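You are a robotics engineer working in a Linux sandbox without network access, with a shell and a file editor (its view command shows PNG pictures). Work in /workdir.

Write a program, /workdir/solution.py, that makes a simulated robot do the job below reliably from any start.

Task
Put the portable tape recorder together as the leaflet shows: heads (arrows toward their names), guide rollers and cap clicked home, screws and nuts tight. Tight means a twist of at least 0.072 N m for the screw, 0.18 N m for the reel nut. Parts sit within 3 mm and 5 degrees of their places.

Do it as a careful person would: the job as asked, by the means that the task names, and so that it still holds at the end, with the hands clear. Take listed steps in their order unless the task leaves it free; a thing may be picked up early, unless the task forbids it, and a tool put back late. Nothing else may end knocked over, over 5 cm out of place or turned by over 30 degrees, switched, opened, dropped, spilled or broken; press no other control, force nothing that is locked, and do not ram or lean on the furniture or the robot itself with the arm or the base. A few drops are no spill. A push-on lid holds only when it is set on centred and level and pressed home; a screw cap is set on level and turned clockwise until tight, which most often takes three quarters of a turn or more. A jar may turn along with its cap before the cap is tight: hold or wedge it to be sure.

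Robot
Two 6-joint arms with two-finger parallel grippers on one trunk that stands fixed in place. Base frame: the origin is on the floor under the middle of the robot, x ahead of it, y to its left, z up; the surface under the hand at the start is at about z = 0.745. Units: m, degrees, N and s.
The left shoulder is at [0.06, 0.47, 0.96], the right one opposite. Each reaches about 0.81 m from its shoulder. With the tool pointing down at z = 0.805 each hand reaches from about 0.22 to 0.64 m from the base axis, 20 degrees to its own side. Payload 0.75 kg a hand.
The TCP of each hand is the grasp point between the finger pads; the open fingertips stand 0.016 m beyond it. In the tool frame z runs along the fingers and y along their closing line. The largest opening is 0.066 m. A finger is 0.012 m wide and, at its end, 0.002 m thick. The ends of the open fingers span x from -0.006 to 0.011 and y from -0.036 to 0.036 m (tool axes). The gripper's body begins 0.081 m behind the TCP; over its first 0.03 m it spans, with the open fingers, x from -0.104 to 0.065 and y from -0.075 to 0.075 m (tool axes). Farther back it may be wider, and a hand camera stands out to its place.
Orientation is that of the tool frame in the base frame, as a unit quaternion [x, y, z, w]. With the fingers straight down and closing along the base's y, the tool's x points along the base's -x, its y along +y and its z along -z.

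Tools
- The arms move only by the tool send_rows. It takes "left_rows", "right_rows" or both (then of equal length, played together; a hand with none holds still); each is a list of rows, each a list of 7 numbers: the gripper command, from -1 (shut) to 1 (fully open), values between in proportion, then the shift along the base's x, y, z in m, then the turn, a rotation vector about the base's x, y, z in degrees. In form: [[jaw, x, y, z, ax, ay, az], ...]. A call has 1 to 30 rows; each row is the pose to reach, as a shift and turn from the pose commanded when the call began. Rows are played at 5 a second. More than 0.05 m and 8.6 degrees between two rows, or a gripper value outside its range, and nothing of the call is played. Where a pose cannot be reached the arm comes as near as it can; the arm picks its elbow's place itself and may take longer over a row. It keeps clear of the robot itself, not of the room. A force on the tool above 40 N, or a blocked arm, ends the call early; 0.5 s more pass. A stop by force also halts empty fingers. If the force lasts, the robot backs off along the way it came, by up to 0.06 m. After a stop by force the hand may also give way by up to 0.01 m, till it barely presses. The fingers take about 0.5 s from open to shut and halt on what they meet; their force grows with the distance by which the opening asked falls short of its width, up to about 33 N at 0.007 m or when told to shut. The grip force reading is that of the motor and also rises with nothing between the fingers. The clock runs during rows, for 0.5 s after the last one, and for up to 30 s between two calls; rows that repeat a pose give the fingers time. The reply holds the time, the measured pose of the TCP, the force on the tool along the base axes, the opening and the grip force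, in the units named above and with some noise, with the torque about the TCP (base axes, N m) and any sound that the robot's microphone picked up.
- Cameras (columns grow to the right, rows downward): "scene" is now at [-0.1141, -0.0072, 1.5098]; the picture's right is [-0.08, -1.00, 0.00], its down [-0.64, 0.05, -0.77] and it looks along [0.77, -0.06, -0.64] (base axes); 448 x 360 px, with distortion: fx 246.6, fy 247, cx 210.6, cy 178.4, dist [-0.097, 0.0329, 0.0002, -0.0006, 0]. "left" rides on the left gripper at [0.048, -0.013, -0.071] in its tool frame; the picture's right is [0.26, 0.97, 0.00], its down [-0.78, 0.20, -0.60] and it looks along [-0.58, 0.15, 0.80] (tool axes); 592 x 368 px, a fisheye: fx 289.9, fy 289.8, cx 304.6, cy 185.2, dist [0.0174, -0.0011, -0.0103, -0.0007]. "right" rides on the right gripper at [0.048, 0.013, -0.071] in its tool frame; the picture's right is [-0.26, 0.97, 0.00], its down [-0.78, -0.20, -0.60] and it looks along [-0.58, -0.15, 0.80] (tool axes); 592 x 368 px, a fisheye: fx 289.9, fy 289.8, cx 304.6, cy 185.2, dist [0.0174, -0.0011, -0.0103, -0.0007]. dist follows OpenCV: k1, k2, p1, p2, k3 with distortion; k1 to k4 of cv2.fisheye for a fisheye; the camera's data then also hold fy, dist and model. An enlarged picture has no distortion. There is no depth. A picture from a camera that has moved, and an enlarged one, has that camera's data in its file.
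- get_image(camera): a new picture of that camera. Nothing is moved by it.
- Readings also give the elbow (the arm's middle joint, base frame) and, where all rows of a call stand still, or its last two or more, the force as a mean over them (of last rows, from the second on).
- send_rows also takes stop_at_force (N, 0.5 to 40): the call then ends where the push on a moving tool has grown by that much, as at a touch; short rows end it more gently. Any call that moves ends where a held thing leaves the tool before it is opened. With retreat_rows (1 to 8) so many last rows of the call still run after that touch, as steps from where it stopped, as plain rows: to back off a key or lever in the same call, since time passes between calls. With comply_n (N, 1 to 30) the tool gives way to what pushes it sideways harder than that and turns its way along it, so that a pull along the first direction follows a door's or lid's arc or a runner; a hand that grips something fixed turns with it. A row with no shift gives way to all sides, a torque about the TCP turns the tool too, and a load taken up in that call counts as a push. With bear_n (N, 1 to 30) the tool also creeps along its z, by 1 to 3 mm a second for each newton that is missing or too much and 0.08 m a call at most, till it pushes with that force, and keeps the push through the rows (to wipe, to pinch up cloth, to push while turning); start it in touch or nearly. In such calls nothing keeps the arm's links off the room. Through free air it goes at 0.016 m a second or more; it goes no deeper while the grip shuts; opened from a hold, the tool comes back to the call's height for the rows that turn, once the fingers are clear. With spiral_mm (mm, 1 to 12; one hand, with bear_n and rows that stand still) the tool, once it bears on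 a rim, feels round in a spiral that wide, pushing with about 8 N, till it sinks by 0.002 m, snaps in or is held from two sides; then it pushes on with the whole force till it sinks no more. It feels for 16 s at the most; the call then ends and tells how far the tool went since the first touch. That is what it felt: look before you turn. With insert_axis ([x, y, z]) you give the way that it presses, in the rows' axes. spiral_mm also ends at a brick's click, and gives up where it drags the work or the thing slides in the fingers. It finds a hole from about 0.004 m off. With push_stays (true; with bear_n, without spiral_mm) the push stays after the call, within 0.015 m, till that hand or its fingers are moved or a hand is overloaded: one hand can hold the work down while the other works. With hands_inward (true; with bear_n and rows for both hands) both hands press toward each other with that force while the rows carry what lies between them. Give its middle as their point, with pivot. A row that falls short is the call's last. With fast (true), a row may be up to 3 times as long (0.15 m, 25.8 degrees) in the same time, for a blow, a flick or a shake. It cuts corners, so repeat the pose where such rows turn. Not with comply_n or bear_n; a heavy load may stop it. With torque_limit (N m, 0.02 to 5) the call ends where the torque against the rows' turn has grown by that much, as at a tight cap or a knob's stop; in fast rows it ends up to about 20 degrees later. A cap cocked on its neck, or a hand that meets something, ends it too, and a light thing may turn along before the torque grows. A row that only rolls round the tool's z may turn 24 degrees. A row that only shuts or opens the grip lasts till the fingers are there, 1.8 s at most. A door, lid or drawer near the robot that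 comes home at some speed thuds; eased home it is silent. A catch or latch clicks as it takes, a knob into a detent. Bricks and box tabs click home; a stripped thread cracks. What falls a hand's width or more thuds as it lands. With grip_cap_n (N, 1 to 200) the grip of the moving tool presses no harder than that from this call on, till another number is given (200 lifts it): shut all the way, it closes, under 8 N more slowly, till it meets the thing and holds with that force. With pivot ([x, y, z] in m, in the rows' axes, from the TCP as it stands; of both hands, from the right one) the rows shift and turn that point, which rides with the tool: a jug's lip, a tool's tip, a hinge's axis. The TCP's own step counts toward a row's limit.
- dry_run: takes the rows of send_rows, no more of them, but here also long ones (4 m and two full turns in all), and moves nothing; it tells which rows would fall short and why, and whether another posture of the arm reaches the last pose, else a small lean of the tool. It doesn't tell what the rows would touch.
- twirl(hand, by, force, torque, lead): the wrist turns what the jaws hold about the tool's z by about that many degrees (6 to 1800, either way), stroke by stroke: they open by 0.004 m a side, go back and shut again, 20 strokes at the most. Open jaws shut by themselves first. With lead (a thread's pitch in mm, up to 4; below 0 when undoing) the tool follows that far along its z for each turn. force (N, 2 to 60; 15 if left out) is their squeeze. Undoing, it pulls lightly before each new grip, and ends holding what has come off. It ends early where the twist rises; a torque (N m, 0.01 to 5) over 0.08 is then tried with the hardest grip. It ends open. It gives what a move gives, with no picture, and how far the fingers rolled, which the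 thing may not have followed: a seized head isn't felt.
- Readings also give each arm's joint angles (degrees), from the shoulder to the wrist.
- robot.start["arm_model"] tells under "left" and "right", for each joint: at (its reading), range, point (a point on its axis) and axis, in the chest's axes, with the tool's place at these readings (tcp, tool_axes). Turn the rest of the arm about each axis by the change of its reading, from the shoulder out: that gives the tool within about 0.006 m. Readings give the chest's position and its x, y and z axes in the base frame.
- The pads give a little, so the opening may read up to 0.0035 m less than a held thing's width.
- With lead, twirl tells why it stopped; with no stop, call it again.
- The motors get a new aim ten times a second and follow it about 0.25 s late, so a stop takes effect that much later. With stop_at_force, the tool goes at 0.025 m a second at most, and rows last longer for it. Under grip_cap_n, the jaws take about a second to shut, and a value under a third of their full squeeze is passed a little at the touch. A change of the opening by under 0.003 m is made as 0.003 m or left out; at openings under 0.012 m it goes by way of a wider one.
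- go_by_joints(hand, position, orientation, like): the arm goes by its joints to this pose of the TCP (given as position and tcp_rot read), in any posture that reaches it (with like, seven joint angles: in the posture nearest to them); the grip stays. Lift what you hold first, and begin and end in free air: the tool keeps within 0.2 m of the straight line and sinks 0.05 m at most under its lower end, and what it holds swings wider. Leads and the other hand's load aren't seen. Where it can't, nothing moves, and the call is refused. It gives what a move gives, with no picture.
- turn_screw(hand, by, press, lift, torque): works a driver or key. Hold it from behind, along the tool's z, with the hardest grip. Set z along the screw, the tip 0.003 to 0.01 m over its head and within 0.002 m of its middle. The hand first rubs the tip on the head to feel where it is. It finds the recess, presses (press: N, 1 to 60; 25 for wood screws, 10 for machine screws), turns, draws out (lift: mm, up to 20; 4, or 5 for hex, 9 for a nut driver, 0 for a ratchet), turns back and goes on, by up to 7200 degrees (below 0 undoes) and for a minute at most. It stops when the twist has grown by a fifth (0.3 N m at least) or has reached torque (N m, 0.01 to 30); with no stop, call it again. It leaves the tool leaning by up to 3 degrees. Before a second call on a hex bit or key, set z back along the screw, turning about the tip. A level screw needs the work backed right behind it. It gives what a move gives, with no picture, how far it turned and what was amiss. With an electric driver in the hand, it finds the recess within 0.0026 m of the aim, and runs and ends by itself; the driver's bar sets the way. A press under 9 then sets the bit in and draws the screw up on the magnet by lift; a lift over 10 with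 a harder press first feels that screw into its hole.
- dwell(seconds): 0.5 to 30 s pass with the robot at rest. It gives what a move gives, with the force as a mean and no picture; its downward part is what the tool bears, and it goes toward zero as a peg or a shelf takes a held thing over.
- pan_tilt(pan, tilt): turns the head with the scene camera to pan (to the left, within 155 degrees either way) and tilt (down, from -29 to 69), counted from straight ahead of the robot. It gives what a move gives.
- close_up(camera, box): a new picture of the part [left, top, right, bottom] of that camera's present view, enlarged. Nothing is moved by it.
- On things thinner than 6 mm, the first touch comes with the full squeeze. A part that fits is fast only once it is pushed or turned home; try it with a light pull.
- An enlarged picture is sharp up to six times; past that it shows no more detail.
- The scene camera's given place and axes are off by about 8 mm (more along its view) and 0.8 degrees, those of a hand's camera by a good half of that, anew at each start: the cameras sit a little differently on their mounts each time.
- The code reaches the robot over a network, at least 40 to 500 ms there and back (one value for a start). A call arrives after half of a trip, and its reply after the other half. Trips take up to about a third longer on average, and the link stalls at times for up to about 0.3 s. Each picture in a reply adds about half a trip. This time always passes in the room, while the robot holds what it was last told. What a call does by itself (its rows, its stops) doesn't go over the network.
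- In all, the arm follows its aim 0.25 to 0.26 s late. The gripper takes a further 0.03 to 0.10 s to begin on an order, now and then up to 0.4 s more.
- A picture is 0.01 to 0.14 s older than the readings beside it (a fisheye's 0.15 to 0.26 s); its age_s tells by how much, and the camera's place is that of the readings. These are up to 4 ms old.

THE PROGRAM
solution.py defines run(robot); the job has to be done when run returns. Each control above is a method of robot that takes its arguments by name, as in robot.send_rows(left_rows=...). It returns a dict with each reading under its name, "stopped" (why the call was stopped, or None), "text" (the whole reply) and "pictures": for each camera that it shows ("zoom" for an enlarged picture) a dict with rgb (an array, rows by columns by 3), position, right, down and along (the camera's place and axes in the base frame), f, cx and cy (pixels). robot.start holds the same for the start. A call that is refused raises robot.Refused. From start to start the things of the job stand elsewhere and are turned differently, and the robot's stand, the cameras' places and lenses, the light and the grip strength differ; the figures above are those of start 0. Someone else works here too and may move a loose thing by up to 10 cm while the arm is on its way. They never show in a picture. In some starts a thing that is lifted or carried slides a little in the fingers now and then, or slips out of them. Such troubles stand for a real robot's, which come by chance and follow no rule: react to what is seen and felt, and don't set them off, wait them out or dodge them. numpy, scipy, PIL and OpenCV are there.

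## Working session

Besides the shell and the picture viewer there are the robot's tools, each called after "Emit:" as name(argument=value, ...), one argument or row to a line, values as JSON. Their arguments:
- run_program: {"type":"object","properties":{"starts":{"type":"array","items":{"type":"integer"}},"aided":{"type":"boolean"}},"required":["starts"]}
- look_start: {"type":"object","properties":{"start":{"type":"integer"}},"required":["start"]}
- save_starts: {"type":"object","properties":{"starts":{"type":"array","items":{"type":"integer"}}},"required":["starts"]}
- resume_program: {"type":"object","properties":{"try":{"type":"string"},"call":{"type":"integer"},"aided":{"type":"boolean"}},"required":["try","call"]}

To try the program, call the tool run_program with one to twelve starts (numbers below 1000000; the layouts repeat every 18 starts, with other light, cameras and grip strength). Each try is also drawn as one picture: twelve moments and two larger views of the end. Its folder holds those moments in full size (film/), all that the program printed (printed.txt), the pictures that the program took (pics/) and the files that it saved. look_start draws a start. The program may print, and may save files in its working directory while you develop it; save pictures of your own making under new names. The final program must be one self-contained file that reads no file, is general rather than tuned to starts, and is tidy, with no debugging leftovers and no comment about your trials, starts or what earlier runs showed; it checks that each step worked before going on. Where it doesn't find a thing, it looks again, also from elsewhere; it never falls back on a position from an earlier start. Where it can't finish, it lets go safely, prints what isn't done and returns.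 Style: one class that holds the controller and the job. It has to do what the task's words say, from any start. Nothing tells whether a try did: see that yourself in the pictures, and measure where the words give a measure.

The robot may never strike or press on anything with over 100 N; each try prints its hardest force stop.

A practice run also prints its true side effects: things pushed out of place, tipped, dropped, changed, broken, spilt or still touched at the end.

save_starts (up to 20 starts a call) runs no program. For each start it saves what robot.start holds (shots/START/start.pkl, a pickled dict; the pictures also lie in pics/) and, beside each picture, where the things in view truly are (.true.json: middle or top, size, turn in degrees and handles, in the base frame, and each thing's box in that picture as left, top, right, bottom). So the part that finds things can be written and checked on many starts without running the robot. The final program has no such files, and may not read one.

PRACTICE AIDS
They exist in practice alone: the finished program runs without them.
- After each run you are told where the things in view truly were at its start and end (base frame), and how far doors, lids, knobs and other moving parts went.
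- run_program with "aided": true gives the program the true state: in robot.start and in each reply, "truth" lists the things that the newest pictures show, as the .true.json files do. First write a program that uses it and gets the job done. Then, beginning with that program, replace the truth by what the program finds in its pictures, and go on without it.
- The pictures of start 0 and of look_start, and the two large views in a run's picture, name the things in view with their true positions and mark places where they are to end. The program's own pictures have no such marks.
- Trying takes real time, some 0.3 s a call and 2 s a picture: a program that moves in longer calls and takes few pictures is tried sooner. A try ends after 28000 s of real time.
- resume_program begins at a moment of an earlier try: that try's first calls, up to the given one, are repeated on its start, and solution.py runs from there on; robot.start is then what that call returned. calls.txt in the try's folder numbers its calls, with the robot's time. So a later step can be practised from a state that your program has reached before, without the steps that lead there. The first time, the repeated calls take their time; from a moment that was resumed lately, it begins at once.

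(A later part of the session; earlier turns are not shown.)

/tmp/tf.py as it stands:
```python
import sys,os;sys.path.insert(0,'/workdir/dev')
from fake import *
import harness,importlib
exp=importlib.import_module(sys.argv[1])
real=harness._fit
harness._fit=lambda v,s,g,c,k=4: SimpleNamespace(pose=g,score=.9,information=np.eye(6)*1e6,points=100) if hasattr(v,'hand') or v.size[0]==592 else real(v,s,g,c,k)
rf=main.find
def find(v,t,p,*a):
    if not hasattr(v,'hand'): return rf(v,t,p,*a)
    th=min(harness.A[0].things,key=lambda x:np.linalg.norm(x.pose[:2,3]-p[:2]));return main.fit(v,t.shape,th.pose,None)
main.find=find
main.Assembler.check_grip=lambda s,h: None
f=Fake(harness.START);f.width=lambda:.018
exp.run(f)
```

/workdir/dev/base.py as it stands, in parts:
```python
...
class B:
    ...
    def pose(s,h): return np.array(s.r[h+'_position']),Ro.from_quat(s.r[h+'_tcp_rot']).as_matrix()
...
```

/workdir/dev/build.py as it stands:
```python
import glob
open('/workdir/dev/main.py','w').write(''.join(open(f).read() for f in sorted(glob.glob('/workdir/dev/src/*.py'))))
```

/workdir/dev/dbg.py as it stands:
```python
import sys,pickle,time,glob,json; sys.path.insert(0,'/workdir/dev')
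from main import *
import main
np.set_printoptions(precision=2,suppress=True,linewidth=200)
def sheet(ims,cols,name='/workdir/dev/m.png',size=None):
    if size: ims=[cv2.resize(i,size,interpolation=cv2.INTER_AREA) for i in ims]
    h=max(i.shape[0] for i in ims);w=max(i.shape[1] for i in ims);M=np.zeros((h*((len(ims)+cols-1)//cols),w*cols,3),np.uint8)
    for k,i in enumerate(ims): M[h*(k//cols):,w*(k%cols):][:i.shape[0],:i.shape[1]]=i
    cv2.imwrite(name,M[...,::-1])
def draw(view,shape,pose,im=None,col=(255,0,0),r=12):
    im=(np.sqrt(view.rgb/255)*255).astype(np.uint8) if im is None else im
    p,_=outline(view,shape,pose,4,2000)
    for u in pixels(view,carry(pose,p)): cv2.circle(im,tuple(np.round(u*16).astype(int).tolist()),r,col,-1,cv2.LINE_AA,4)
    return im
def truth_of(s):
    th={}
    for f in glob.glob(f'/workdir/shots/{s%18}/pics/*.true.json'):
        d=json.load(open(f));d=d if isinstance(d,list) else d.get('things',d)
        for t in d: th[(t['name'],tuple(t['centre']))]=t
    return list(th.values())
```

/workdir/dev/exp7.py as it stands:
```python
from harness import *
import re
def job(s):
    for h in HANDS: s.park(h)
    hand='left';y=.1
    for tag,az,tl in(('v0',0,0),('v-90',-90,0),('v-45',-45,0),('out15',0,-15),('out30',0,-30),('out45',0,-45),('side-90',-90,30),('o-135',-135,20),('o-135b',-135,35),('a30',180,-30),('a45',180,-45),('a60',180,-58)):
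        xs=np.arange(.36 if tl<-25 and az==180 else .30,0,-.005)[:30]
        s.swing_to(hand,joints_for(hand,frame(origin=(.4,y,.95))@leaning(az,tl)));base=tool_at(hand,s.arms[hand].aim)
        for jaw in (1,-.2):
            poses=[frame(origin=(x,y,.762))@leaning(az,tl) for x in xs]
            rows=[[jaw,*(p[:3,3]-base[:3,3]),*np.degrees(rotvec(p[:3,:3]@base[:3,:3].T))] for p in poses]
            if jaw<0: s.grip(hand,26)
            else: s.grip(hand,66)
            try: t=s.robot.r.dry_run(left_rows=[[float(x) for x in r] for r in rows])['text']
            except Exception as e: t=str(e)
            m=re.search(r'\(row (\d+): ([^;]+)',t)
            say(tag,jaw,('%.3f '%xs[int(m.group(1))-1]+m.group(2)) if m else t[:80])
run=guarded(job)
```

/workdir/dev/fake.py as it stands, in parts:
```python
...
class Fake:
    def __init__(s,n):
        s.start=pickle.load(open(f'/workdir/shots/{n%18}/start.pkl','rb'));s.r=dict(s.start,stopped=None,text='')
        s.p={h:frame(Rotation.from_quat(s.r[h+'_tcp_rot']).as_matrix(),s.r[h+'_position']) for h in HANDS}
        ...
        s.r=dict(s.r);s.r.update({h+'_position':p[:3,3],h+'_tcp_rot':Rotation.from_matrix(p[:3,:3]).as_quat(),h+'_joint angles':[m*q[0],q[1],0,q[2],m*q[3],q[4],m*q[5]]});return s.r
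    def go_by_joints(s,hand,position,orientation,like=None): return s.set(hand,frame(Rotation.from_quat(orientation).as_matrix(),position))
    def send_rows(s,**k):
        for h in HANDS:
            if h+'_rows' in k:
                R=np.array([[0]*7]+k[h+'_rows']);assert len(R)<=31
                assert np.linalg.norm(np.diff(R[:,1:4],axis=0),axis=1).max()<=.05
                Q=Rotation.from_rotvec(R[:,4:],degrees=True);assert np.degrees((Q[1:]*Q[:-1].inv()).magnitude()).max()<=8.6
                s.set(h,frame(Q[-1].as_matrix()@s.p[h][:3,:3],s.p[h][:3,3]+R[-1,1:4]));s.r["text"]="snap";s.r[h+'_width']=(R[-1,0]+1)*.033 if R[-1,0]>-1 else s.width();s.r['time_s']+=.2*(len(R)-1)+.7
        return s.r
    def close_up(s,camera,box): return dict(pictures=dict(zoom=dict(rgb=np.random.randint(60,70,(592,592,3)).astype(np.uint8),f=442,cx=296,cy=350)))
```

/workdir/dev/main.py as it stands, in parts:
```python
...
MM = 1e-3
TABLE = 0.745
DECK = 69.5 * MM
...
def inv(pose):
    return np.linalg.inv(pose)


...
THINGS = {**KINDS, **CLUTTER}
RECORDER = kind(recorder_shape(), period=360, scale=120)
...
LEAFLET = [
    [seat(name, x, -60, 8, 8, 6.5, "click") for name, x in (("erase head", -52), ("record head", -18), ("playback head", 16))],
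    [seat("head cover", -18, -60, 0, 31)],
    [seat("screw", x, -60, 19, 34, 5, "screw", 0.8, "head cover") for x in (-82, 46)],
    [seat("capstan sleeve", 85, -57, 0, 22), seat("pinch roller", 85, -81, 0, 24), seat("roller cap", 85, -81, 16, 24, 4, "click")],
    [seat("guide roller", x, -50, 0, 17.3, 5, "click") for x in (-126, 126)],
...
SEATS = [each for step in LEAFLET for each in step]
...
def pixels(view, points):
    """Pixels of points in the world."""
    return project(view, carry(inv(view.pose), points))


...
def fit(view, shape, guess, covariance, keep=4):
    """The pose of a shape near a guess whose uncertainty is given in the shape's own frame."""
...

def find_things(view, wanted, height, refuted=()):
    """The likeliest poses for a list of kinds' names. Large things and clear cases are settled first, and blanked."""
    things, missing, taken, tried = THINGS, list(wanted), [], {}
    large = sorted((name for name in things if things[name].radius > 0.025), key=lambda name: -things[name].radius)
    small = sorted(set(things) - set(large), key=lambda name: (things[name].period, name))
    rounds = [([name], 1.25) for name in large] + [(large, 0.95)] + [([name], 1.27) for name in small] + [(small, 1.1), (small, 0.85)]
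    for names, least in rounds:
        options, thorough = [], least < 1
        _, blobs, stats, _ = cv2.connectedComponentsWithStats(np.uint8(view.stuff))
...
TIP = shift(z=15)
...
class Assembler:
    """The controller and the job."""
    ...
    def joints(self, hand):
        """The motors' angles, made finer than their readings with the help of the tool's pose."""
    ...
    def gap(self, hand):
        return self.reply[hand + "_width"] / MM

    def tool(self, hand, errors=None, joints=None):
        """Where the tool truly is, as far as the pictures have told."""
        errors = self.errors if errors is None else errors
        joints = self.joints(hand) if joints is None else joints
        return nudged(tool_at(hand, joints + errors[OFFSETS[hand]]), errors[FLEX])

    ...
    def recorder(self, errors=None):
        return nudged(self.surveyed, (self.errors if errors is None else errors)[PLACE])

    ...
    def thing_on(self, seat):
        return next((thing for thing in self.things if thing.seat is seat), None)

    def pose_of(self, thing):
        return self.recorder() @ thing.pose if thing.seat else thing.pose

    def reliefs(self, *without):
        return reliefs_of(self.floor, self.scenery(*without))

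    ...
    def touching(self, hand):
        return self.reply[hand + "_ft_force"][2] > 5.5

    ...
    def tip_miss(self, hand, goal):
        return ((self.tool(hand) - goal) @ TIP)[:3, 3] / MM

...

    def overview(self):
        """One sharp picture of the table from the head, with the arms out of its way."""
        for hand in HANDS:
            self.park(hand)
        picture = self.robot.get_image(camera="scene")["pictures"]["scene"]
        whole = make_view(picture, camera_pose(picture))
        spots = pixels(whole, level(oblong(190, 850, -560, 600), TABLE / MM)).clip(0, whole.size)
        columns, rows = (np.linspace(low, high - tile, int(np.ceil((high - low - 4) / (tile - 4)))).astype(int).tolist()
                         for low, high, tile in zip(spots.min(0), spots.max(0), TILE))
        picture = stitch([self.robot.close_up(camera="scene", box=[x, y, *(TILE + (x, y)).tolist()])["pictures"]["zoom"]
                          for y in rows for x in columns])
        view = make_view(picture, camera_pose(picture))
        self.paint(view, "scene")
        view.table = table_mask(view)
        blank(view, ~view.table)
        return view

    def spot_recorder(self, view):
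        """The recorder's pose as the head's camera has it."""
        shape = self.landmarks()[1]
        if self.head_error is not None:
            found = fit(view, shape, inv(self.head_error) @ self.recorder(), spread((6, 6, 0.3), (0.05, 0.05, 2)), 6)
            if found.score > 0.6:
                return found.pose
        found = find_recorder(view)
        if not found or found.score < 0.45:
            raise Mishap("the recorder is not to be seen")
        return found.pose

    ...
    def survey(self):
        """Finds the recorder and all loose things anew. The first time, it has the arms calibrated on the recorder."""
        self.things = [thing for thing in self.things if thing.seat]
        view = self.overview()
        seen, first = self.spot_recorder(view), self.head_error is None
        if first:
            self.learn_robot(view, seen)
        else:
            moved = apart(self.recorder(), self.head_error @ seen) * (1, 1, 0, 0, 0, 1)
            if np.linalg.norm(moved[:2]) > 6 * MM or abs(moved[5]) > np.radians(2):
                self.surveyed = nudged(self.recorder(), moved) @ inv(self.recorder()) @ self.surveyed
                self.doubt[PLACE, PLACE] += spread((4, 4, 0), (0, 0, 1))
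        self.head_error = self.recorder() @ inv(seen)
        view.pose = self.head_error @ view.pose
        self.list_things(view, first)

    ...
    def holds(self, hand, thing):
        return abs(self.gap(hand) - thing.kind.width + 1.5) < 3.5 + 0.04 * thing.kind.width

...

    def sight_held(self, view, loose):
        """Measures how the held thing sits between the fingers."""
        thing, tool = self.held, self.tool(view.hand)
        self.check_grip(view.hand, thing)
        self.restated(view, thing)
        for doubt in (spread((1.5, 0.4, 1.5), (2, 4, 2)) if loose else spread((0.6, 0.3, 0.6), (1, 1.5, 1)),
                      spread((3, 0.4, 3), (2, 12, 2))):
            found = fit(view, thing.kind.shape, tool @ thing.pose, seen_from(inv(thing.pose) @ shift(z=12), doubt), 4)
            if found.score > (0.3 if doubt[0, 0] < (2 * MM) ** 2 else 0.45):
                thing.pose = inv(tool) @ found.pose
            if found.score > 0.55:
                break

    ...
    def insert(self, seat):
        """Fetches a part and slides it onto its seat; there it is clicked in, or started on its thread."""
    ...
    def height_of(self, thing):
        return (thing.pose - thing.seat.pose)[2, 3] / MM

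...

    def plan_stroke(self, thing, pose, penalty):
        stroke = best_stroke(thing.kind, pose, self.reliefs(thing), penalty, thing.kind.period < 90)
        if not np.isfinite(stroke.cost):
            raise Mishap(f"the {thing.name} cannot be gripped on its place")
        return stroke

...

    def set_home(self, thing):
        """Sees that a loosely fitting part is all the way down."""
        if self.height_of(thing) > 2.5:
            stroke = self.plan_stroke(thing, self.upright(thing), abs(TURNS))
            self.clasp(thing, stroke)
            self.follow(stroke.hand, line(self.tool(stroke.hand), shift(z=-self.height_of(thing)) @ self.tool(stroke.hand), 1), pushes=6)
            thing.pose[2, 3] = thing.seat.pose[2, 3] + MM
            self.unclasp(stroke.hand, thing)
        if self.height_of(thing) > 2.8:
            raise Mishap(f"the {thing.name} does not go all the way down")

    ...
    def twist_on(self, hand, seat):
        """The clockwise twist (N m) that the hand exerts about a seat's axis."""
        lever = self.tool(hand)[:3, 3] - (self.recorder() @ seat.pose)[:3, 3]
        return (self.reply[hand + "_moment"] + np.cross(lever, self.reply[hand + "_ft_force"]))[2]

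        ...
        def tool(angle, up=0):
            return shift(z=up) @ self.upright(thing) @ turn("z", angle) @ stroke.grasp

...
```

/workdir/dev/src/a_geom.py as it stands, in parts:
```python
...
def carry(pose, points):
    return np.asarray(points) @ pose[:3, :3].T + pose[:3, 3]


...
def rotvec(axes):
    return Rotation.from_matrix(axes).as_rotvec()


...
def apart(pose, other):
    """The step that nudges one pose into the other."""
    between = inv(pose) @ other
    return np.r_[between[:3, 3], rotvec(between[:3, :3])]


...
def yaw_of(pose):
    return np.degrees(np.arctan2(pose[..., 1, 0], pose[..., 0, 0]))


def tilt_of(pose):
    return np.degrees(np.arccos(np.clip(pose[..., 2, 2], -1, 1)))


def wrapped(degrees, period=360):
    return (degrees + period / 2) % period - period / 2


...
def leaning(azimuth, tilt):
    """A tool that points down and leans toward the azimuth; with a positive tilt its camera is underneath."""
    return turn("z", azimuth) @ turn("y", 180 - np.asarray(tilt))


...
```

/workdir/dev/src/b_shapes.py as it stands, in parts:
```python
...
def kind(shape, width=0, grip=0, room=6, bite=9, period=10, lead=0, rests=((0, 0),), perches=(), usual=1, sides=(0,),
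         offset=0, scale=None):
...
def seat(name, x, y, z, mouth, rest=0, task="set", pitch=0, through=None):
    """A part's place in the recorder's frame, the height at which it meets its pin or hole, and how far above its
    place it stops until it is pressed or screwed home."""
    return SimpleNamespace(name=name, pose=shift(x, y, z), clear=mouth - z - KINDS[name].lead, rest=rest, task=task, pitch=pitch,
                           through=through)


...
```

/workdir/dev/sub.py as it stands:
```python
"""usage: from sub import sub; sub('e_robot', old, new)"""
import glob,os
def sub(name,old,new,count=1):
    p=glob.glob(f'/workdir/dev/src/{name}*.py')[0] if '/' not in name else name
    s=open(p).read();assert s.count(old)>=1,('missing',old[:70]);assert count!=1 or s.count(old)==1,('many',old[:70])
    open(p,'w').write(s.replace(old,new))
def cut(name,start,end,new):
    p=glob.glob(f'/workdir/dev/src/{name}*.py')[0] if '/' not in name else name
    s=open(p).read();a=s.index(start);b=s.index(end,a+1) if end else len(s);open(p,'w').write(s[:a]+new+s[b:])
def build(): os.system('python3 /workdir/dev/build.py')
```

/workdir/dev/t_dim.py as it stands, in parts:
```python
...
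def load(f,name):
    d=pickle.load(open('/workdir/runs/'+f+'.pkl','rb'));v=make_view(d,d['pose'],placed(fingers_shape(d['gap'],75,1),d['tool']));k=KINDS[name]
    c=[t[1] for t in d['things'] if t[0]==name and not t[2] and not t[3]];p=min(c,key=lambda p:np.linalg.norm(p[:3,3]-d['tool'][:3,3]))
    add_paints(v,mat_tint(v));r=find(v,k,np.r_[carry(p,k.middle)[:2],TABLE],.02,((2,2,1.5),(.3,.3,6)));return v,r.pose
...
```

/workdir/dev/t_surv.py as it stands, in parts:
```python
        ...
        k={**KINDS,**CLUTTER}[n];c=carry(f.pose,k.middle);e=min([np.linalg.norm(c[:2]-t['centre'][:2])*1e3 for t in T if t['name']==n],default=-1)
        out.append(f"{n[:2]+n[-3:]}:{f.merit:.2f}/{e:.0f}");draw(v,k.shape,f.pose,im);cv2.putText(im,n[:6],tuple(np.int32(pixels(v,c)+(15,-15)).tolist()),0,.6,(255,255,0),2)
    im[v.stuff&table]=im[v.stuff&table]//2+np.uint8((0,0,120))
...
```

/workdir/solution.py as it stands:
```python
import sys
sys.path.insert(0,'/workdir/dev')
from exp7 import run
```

```bash
cd /workdir/dev; df -h /workdir | tail -1; cat > harness.py <<'E'
"""dev only: logging wrappers round the program"""
import os,traceback,builtins,resource
from dbg import *
START=int(os.getcwd().split('start')[-1]) if 'start' in os.getcwd() else -1
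F=open('log.txt','w') if START>=0 else sys.stdout
CALLS=[];N=[0];A=[None];FITS=[];VIEW=[None];LIMIT=dict(time=9e9,mishaps=99);MIS=[];TRUTH=[[]]
class Enough(Exception): pass
def say(*a):
    t=A[0].reply.get('time_s',0) if A[0] else 0
    print('%6.0f'%t,*[round(float(x),2) if isinstance(x,(float,np.floating)) else x.round(1) if isinstance(x,np.ndarray) and abs(x).max()>1 else x for x in a],file=F,flush=True)
def mmdeg(s): return (np.array(s)*[1e3,1e3,1e3,57.3,57.3,57.3]).round(1)
def save(im,tag):
    N[0]+=1;n=f'v{N[0]:03d}_{tag}.jpg'.replace(' ','_');cv2.imwrite(n,im[...,::-1],[1,85]);return n
def wrap(name,before=None,after=None,cls=None):
    cls=cls or main.Assembler;f=getattr(cls,name)
    def g(*a,**k):
        c=before(*a,**k) if before else None
        r=f(*a,**k)
        if after: after(c,r,*a,**k)
        return r
    setattr(cls,name,g)
def flush():
    v=VIEW[0]
    if v is not None: save(v.im,getattr(v,'hand','head'));VIEW[0]=None
def keep(v,s,**k):
    pickle.dump(dict(jpg=cv2.imencode('.jpg',v.rgb[...,::-1],[1,98,cv2.IMWRITE_JPEG_SAMPLING_FACTOR,cv2.IMWRITE_JPEG_SAMPLING_FACTOR_444])[1],f=v.f,cx=v.centre[0],cy=v.centre[1],pose=v.pose,mats=s.mats,truth=TRUTH[0],things=[(t.name,t.pose,t.seat and SEATS_ID[id(t.seat)]+1,t is s.held,t.done) for t in s.things],**k),open('v%03d.pkl'%(N[0]+1),'wb'))
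SEATS_ID={id(x):i for i,x in enumerate(SEATS)}
def _look(c,v,s,*a,**k):
    flush();v.im=(np.sqrt(v.rgb/255)*255).astype(np.uint8);VIEW[0]=v;say('look',v.hand,'-> v%03d'%(N[0]+1));del FITS[:]
    keep(v,s,tool=s.tool(v.hand),gap=s.gap(v.hand),rec=s.recorder())
def _over(c,v,s):
    flush();v.im=(np.sqrt(v.rgb/255)*255).astype(np.uint8);say('overview',v.size,'-> v%03d'%(N[0]+1));keep(v,s,err=s.head_error);N[0]+=1;v.n=N[0]
def _spot(c,r,s,v): say('  spot',FITS[-1][0].score,r[:3,3]*1e3,yaw_of(r));draw(v,RECORDER.shape,r,v.im)
def _list(c,r,s,v,first):
    for t in s.things:
        draw(v,t.kind.shape,s.pose_of(t),v.im,(0,255,0) if t.seat else (255,0,0));cv2.putText(v.im,t.name[:6],tuple(np.int32(pixels(v,s.pose_of(t)[:3,3])+(15,-15)).tolist()),0,.6,(255,255,0),2)
    cv2.imwrite('v%03d_head.jpg'%v.n,v.im[...,::-1]);cv2.imwrite('v%03d_floor.png'%v.n,np.uint8(np.dstack([(s.reliefs()[0]-TABLE).clip(0,.08)*3000,(s.floor>TABLE+MM)*128,s.bare*90]))[::-2,::-2])
    say('SURVEY',len(s.things),'rec',s.recorder()[:3,3]*1e3,yaw_of(s.recorder()),'err',np.degrees(s.errors[0:6]),np.degrees(s.errors[12:18]),mmdeg(s.errors[30:]),'cpu',time.process_time(),'MB',resource.getrusage(0).ru_maxrss//1000)
def _things(c,r,v,wanted,height,*a): say('  things',height,' '.join(f'{n[:2]+n[-3:]}:{f.merit:.2f}' for n,f in r))
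_fit=main.fit
def fit_(view,shape,guess,cov,keep=4):
    t=time.process_time();r=_fit(view,shape,guess,cov,keep);FITS.append((r,mmdeg(apart(guess,r.pose)),time.process_time()-t));return r
main.fit=fit_
def _n(*a,**k): return len(FITS)
def _obs(c,r,s,view,shape,predict,least):
    f,d,t=max(FITS[c:],key=lambda f:f[0].score);say('  rec' if len(shape)>5 else '  fingers',r,' '.join('%.2f'%f[0].score for f in FITS[c:]),f.points,d)
    draw(view,shape,view.pose@predict(s.errors),VIEW[0].im,(255,0,0) if r else (255,0,255),9)
_sr=main.Assembler.sight_resting
def sight_resting(s,view,thing):
    c,n=thing.pose.copy(),len(FITS)
    try: r=_sr(s,view,thing);return r
    except Mishap: r='NO';raise
    finally:
        fs=[f[0] for f in FITS[n:] if hasattr(f[0],'colour')];f=min(fs,key=lambda f:np.linalg.norm(f.pose[:3,3]-thing.pose[:3,3])) if r!='NO' else max(fs,key=lambda f:f.colour+.8*f.score)
        say('  rest',thing.name,r,f.colour,f.score,'moved',(carry(f.pose,thing.kind.middle)-carry(c,thing.kind.middle))*1e3,'at',carry(f.pose,thing.kind.middle)*1e3,'tilt',tilt_of(f.pose));draw(view,thing.kind.shape,f.pose,view.im,(0,255,0),9)
def _held0(s,view,*a): return s.held.pose.copy(),len(FITS)
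def _held(c,r,s,view,*a):
    h=s.held;g=h.kind.holds[0][:3,3];c,n=c
    say('  held',' '.join('%.2f'%f[0].score for f in FITS[n:]),'grip at',carry(h.pose,g)*1e3,'slid',(carry(h.pose,g)-carry(c,g))*1e3,np.degrees(rotvec(h.pose[:3,:3]@c[:3,:3].T)).round(1),'gap',s.gap(view.hand));draw(view,h.kind.shape,s.tool(view.hand)@h.pose,view.im,(0,255,0),9)
def _send0(s,hand,*a,**k):
    if s.reply['time_s']>LIMIT['time']: raise Enough
    return s.arms[hand].aim.copy(),s.joints(hand)
def _send(c,r,s,hand,aims,gaps=None,**k):
    CALLS.append(dict(hand=hand,aim0=c[0],q0=c[1],aim=aims[-1],n=len(aims),q=s.joints(hand),lead=s.arms[hand].rising.copy(),F=s.reply[hand+'_ft_force'],M=s.reply[hand+'_moment'],t=s.reply['time_s'],w=s.gap(hand),stopped=r,caller=[sys._getframe(i).f_code.co_name for i in range(2,7)]))
    if r: say('  !!',r[:130],CALLS[-1]['caller'])
def _settle0(s,*a,**k): return len(CALLS)
def _settle(c,r,s,hand,goal,within,*a,**k): say('  settle',len(CALLS)-c,'calls, miss',s.tip_miss(hand,goal).round(1),'of',within,'Fz',s.reply[hand+'_ft_force'][2])
def _take0(s,thing,leg): say('TAKE',thing.name,leg.hand,'lean',leg.lean,'cost',leg.cost,'rise',leg.rise,'last',leg.last,'end',leg.end[:3,3]*1e3,round(yaw_of(leg.end)),round(tilt_of(leg.end)),'tilts',round(180-tilt_of(leg.start@leg.hold@leaning(0,leg.lean))),round(180-tilt_of(leg.end@leg.hold@leaning(0,leg.lean))),'cpu',time.process_time())
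def _grip0(s,hand,gap):
    if gap==0 and VIEW[0] is not None and len(FITS)==1 and not hasattr(FITS[0][0],'colour') and s.leg: say('  second',FITS[0][0].score,FITS[0][1]);draw(VIEW[0],THINGS[s.leg.name].shape,FITS[0][0].pose,VIEW[0].im,(0,255,0),9)
def _grip(c,r,s,hand,gap,**k): say('  grip',gap,'->',s.gap(hand),s.reply[hand+'_gripper_force'])
CUR=[None]
def off(s,hand):
    P=inv(s.recorder())@s.tool(hand)@(s.held.pose if s.held else TIP);return (P[:3,3]-CUR[0].pose[:3,3])*1e3,round(float(tilt_of(P)),1)
def _follow(c,r,s,hand,tools,gaps=None,pushes=0):
    who=sys._getframe(2).f_code.co_name
    if who in('slide','press','swing','set_home'): say('   ',who,len(tools),'push',round(float(np.max(pushes))),*off(s,hand),'F',np.round(s.reply[hand+'_ft_force']))
    if who=='tighten':
        t=s.tool(hand);say('    wind %.3f %.3f'%(s.twist_on(hand,CUR[0]),np.dot(s.reply[hand+'_moment'],-t[:3,2])),'lag',np.degrees(s.arms[hand].aim-s.joints(hand)).round(2),'gap',s.gap(hand),'h',s.height_of(s.thing_on(CUR[0])),'F',np.round(s.reply[hand+'_ft_force']))
def _creep(c,r,s,hand,goal,*a):
    if sys._getframe(2).f_code.co_name!='settle': say('    creep',r,*off(s,hand),'F',np.round(s.reply[hand+'_ft_force']))
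def _measure(c,r,s,view,t):
    f=min(FITS[c:],key=lambda f:np.linalg.norm(f[0].pose-s.pose_of(t)))[0] if r else max(FITS[c:],key=lambda f:f[0].score)[0];rec=[x for x in TRUTH[0] if 'tape' in x['name']]
    near=[x for x in TRUTH[0] if x['name']==t.name and np.linalg.norm(np.array(x['centre'])-(s.recorder()@t.seat.pose)[:3,3])<.05]
    say('  MEASURE',t.name,r,f.score,((t.pose-t.seat.pose)[:3,3]*1e3).round(1),'yaw',yaw_of(t.pose),'tilt',tilt_of(t.pose),'truth',[(round((x['centre'][2]-TABLE-DECK-t.seat.pose[2,3]-t.kind.middle[2])*1e3,1),float(wrapped(x['yaw']-rec[0]['yaw'])) if rec else None,x.get('tilt')) for x in near])
    draw(view,t.kind.shape,f.pose,view.im,(0,255,0) if r else (255,0,255),9)
def _adv0(s,seat): CUR[0]=seat;say('=====',seat.name,SEATS_ID[id(seat)],'finish' if s.thing_on(seat) else 'insert');dump(s)
def _stroke(c,r,s,t,pose,pen): say('STROKE',r.hand,r.by,'cost',r.cost,'tilt',180-tilt_of(pose@r.grasp))
def tell(*a):
    say('MISHAP' if sys.exc_info()[0] else 'PRINT',*a);builtins.print(*a)
    if sys.exc_info()[0]:
        say('   in',[f.name for f in traceback.extract_tb(sys.exc_info()[2]) if f.name!='g'] if sys.exc_info()[0] is Mishap else traceback.format_exc());MIS.append(a[0].split(':')[0])
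        if MIS.count(MIS[-1])>=LIMIT['mishaps']: raise Enough
def install():
    main.Assembler.sight_resting=sight_resting;main.print=tell;wrap('find_things',None,_things,main)
    for n,b,a in (('look',None,_look),('overview',None,_over),('spot_recorder',None,_spot),('list_things',None,_list),('observe',_n,_obs),('sight_held',_held0,_held),('send',_send0,_send),('settle',_settle0,_settle),('take',_take0,None),('grip',_grip0,_grip),('follow',None,_follow),('creep',None,_creep),('measure',_n,_measure),('advance',_adv0,None),('plan_stroke',None,_stroke)): wrap(n,b,a)
class Counting:
    def __init__(s,robot): s.r=robot;s.n=0;s.start=robot.start;s.Refused=getattr(robot,'Refused',KeyError)
    def __getattr__(s,name):
        f=getattr(s.r,name)
        def g(**k):
            try: r=f(**k)
            except s.Refused as e: say('  REFUSED',name,str(e)[:200]);raise
            s.n+=1
            if r.get('truth') and r.get('pictures'): TRUTH[0]=r['truth']
            if name in('send_rows','go_by_joints'):
                extra=[l[:170] for l in r.get('text','').split('\n') if l and not l.startswith(('time_s','left_','right_','chest','head pan','left joints allow','right joints allow','stopped in','stops so far','truth'))]
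                if extra: say('  ##',s.n,extra)
            return r
        return g
def dump(s):
    d={k:v for k,v in s.__dict__.items() if k not in('robot','floor','bare','reply','things','held','offered')};d['bare']=cv2.imencode('.png',np.uint8(s.bare))[1];d['floor']=cv2.imencode('.png',np.uint8(((s.floor-TABLE)*1e3).round().clip(0,255)))[1]
    d['things']=[dict(t.__dict__,kind=None,seat=t.seat and SEATS_ID[id(t.seat)]+1) for t in s.things]
    pickle.dump(d,open('state%04d.pkl'%s.robot.n,'wb'));say('state at call',s.robot.n)
def restore(s,path):
    d=pickle.load(open(path,'rb'));s.__dict__.update(d);s.bare=cv2.imdecode(d['bare'],0)>0;s.floor=np.float32(cv2.imdecode(d['floor'],0)*MM+TABLE);s.held=s.offered=None
    if hasattr(s,'robot'): s.robot.n=int(path[-8:-4])
    s.things=[SimpleNamespace(**dict(t,kind=THINGS[t['name']],seat=t['seat'] and SEATS[t['seat']-1])) for t in d['things']]
def guarded(job):
    def run(robot):
        install();robot=Counting(robot);s=A[0]=main.Assembler(robot)
        try: job(s)
        except Enough: say('ENOUGH')
        except Exception: say('CRASH',traceback.format_exc())
        flush();pickle.dump(CALLS,open('calls.pkl','wb'));say('END',sum(t.done for t in s.things),'done; mishaps',len(MIS),'cpu',time.process_time(),'MB',resource.getrusage(0).ru_maxrss//1000)
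    return run
def only(indices): main.LEAFLET=[x for x in ([s for s in step if SEATS_ID[id(s)] in indices] for step in LEAFLET) if x]
E
cat > exp8.py <<'E'
from harness import *
def job(s):
    LIMIT.update(time=800,mishaps=3)
    only({0:[0,1,2,3],1:[3,4,5],2:[6,7,8,9,10],3:[12,14,16]}[START//18%4]);s.run()
run=guarded(job)
E
cat > full.py <<'E'
from harness import *
def job(s):
    LIMIT.update(time=4200,mishaps=5);s.run()
run=guarded(job)
E
python3 - <<'E'
from sub import *
sub('/workdir/dev/fake.py','''    def close_up(s,camera,box): return''','''    def pan_tilt(s,pan,tilt): s.L=pickle.load(open(f'/workdir/runs/009_start{s.n%18}/log.pkl','rb'));s.k=0;return s.r
    def get_image(s,camera): return dict(pictures=dict(scene=s.L[0]['pic']))
    def close_up(s,camera,box):
        if camera=='scene': s.k+=1;T=[l['pic'] for l in s.L if l['tag']=='tile'];print(box,end='');return dict(pictures=dict(zoom=T[s.k%len(T)]))
        return''')
sub('/workdir/dev/fake.py','s.start=pickle','s.n=n;s.start=pickle')
sub('/workdir/dev/fake.py',"s.r['time_s']+=","s.r[h+'_moment']=[0,0,.3];s.r[h+'_ft_force']=[0,0,0];s.r['time_s']+=")
open('/workdir/dev/tf.py','w').write('''import sys,os;sys.path.insert(0,'/workdir/dev')
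from fake import *
import harness,importlib
exp=importlib.import_module(sys.argv[1])
real=harness._fit
harness._fit=lambda v,s,g,c,k=4: SimpleNamespace(pose=g,score=.9,information=np.eye(6)*1e6,points=100) if hasattr(v,'hand') or v.size[0]==592 else real(v,s,g,c,k)
rf=main.find
def find(v,t,rests,p,*a):
    if not hasattr(v,'hand'): return rf(v,t,rests,p,*a)
    rf(v,t,rests[:1],p,*a);s=harness.A[0];th=min(s.things,key=lambda x:np.linalg.norm(s.pose_of(x)[:2,3]-p[:2]));r=main.fit(v,t.shape,s.pose_of(th),None);r.colour=.8;return r
main.find=find
main.Assembler.holds=lambda s,h,t: True
f=Fake(harness.START);f.width=lambda:.018
exp.run(f)
''')
E
mkdir -p /tmp/fake/start3 && cd /tmp/fake/start3 && rm -f * && timeout 550 python3 /workdir/dev/tf.py full; grep -v "look\|settle\|  rec \|  held\|  grip\|  ## \|state at\|    \|second\|MEASURE\|  rest" log.txt | cut -c1-220; grep -A12 "CRASH\|Traceback" log.txt | head -30
```

```text
/dev/vda        252G  2.9G   79G   4% /
[42, 139, 132, 211][120, 139, 210, 211][199, 139, 289, 211][277, 139, 367, 211][42, 182, 132, 254][120, 182, 210, 254][199, 182, 289, 254][277, 182, 367, 254]   143 ===== erase head 0 finish
   143 ===== record head 1 insert
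   143 TAKE record head left lean -95 cost 4.23 rise 0.0 last False end [394.5 142.6 754. ] -33 90 tilts 5 5 cpu 30.16
   187 TAKE record head right lean -40 cost 1.72 rise 0.0 last True end [479.5 -61.9 822.5] -82 0 tilts 50 40 cpu 30.91
   224 ===== record head 1 finish
   224 ===== playback head 2 insert
   224 TAKE playback head left lean -75 cost 5.09 rise 3.39 last False end [375.  -31.3 754. ] -78 90 tilts 15 15 cpu 32.72
   255 TAKE playback head right lean -50 cost 1.75 rise 0.0 last True end [484.3 -95.5 822.5] -82 0 tilts 40 50 cpu 33.39
   312 ===== playback head 2 finish
   312 ===== head cover 3 insert
   312 TAKE head cover right lean 15 cost 0.27 rise 0.0 last True end [479.5 -61.9 814.5] -82 0 tilts 15 15 cpu 34.42
   365 ===== head cover 3 finish
   365 ===== screw 4 insert
   365 TAKE screw left lean -40 cost 1.81 rise 0.0 last True end [470.5   1.5 833.5] -62 0 tilts 41 40 cpu 35.77
   433 ===== screw 5 insert
   433 TAKE screw right lean -60 cost 3.48 rise 0.0 last True end [ 488.5 -125.2  833.5] 8 0 tilts 21 60 cpu 37.11
   520 ===== screw 4 finish
   520 STROKE right -100 cost 2.45 tilt 35.0
   538 ===== screw 5 finish
   538 STROKE right -240 cost 1.05 tilt 0.0
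   565 ===== capstan sleeve 6 insert
   565 TAKE capstan sleeve right lean -10 cost 0.02 rise 0.0 last True end [ 496.9 -163.4  814.5] -42 0 tilts 10 10 cpu 39.23
   599 ===== capstan sleeve 6 finish
   599 ===== pinch roller 7 insert
   599 TAKE pinch roller right lean 10 cost 0.04 rise 0.0 last True end [ 473.1 -166.8  814.5] 38 0 tilts 10 10 cpu 40.11
   646 ===== pinch roller 7 finish
   646 ===== roller cap 8 insert
   646 TAKE roller cap left lean 10 cost 2.62 rise 0.0 last False end [350.  -40.  744.5] 120 0 tilts 10 10 cpu 41.35
   676 TAKE roller cap right lean 0 cost 0.0 rise 0.0 last True end [ 473.1 -166.8  830.5] -22 0 tilts 0 0 cpu 42.06
   729 ===== roller cap 8 finish
   729 ===== guide roller 9 insert
   729 TAKE guide roller left lean 15 cost 0.14 rise 0.0 last True end [474.2  46.5 814.5] 148 0 tilts 15 15 cpu 43.31
   769 ===== guide roller 9 finish
   769 ===== guide roller 10 insert
   769 TAKE guide roller right lean -10 cost 0.02 rise 0.0 last True end [ 509.6 -203.   814.5] -32 0 tilts 10 10 cpu 44.25
   818 ===== guide roller 10 finish
   818 ===== reel table 11 insert
   818 TAKE reel table left lean -40 cost 1.26 rise 0.0 last True end [572.9   5.9 814.5] 118 0 tilts 40 40 cpu 45.47
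   859 ===== reel table 11 finish
   859 ===== reel table 12 insert
   859 TAKE reel table right lean 25 cost 0.41 rise 0.0 last True end [ 593.1 -136.7  814.5] 18 0 tilts 25 25 cpu 46.37
   914 ===== reel table 12 finish
   914 ===== empty reel 13 insert
   914 TAKE empty reel left lean 35 cost 0.75 rise 0.0 last True end [572.9   5.9 828.5] 18 0 tilts 35 35 cpu 47.46
   952 ===== empty reel 13 finish
   952 ===== empty reel 14 insert
   952 TAKE empty reel right lean 15 cost 0.11 rise 0.0 last True end [ 593.1 -136.7  828.5] -172 0 tilts 15 15 cpu 48.29
  1001 ===== empty reel 14 finish
  1001 ===== reel nut 15 insert
  1001 TAKE reel nut right lean 45 cost 1.57 rise 0.0 last True end [572.9   5.9 839.5] -112 0 tilts 45 45 cpu 49.45
  1055 ===== reel nut 16 insert
  1055 TAKE reel nut right lean 25 cost 0.56 rise 0.0 last True end [ 593.1 -136.7  839.5] 58 0 tilts 25 25 cpu 50.44
  1101 ===== reel nut 15 finish
  1101 STROKE left -60 cost 4.28 tilt 45.0
  1140 ===== reel nut 16 finish
  1140 STROKE right -110 cost 2.65 tilt 35.0
  1203 END 17 done; mishaps 0 cpu 52.55 MB 246
```

```bash
cd /workdir; printf "import sys\nsys.path.insert(0,'/workdir/dev')\nfrom exp8 import run\n" > solution.py; (nohup sh -c 'while true; do free -m | sed -n 2p >> /tmp/mem.log; sleep 20; done' >/dev/null 2>&1 &) 
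```

```text
(no output)
```

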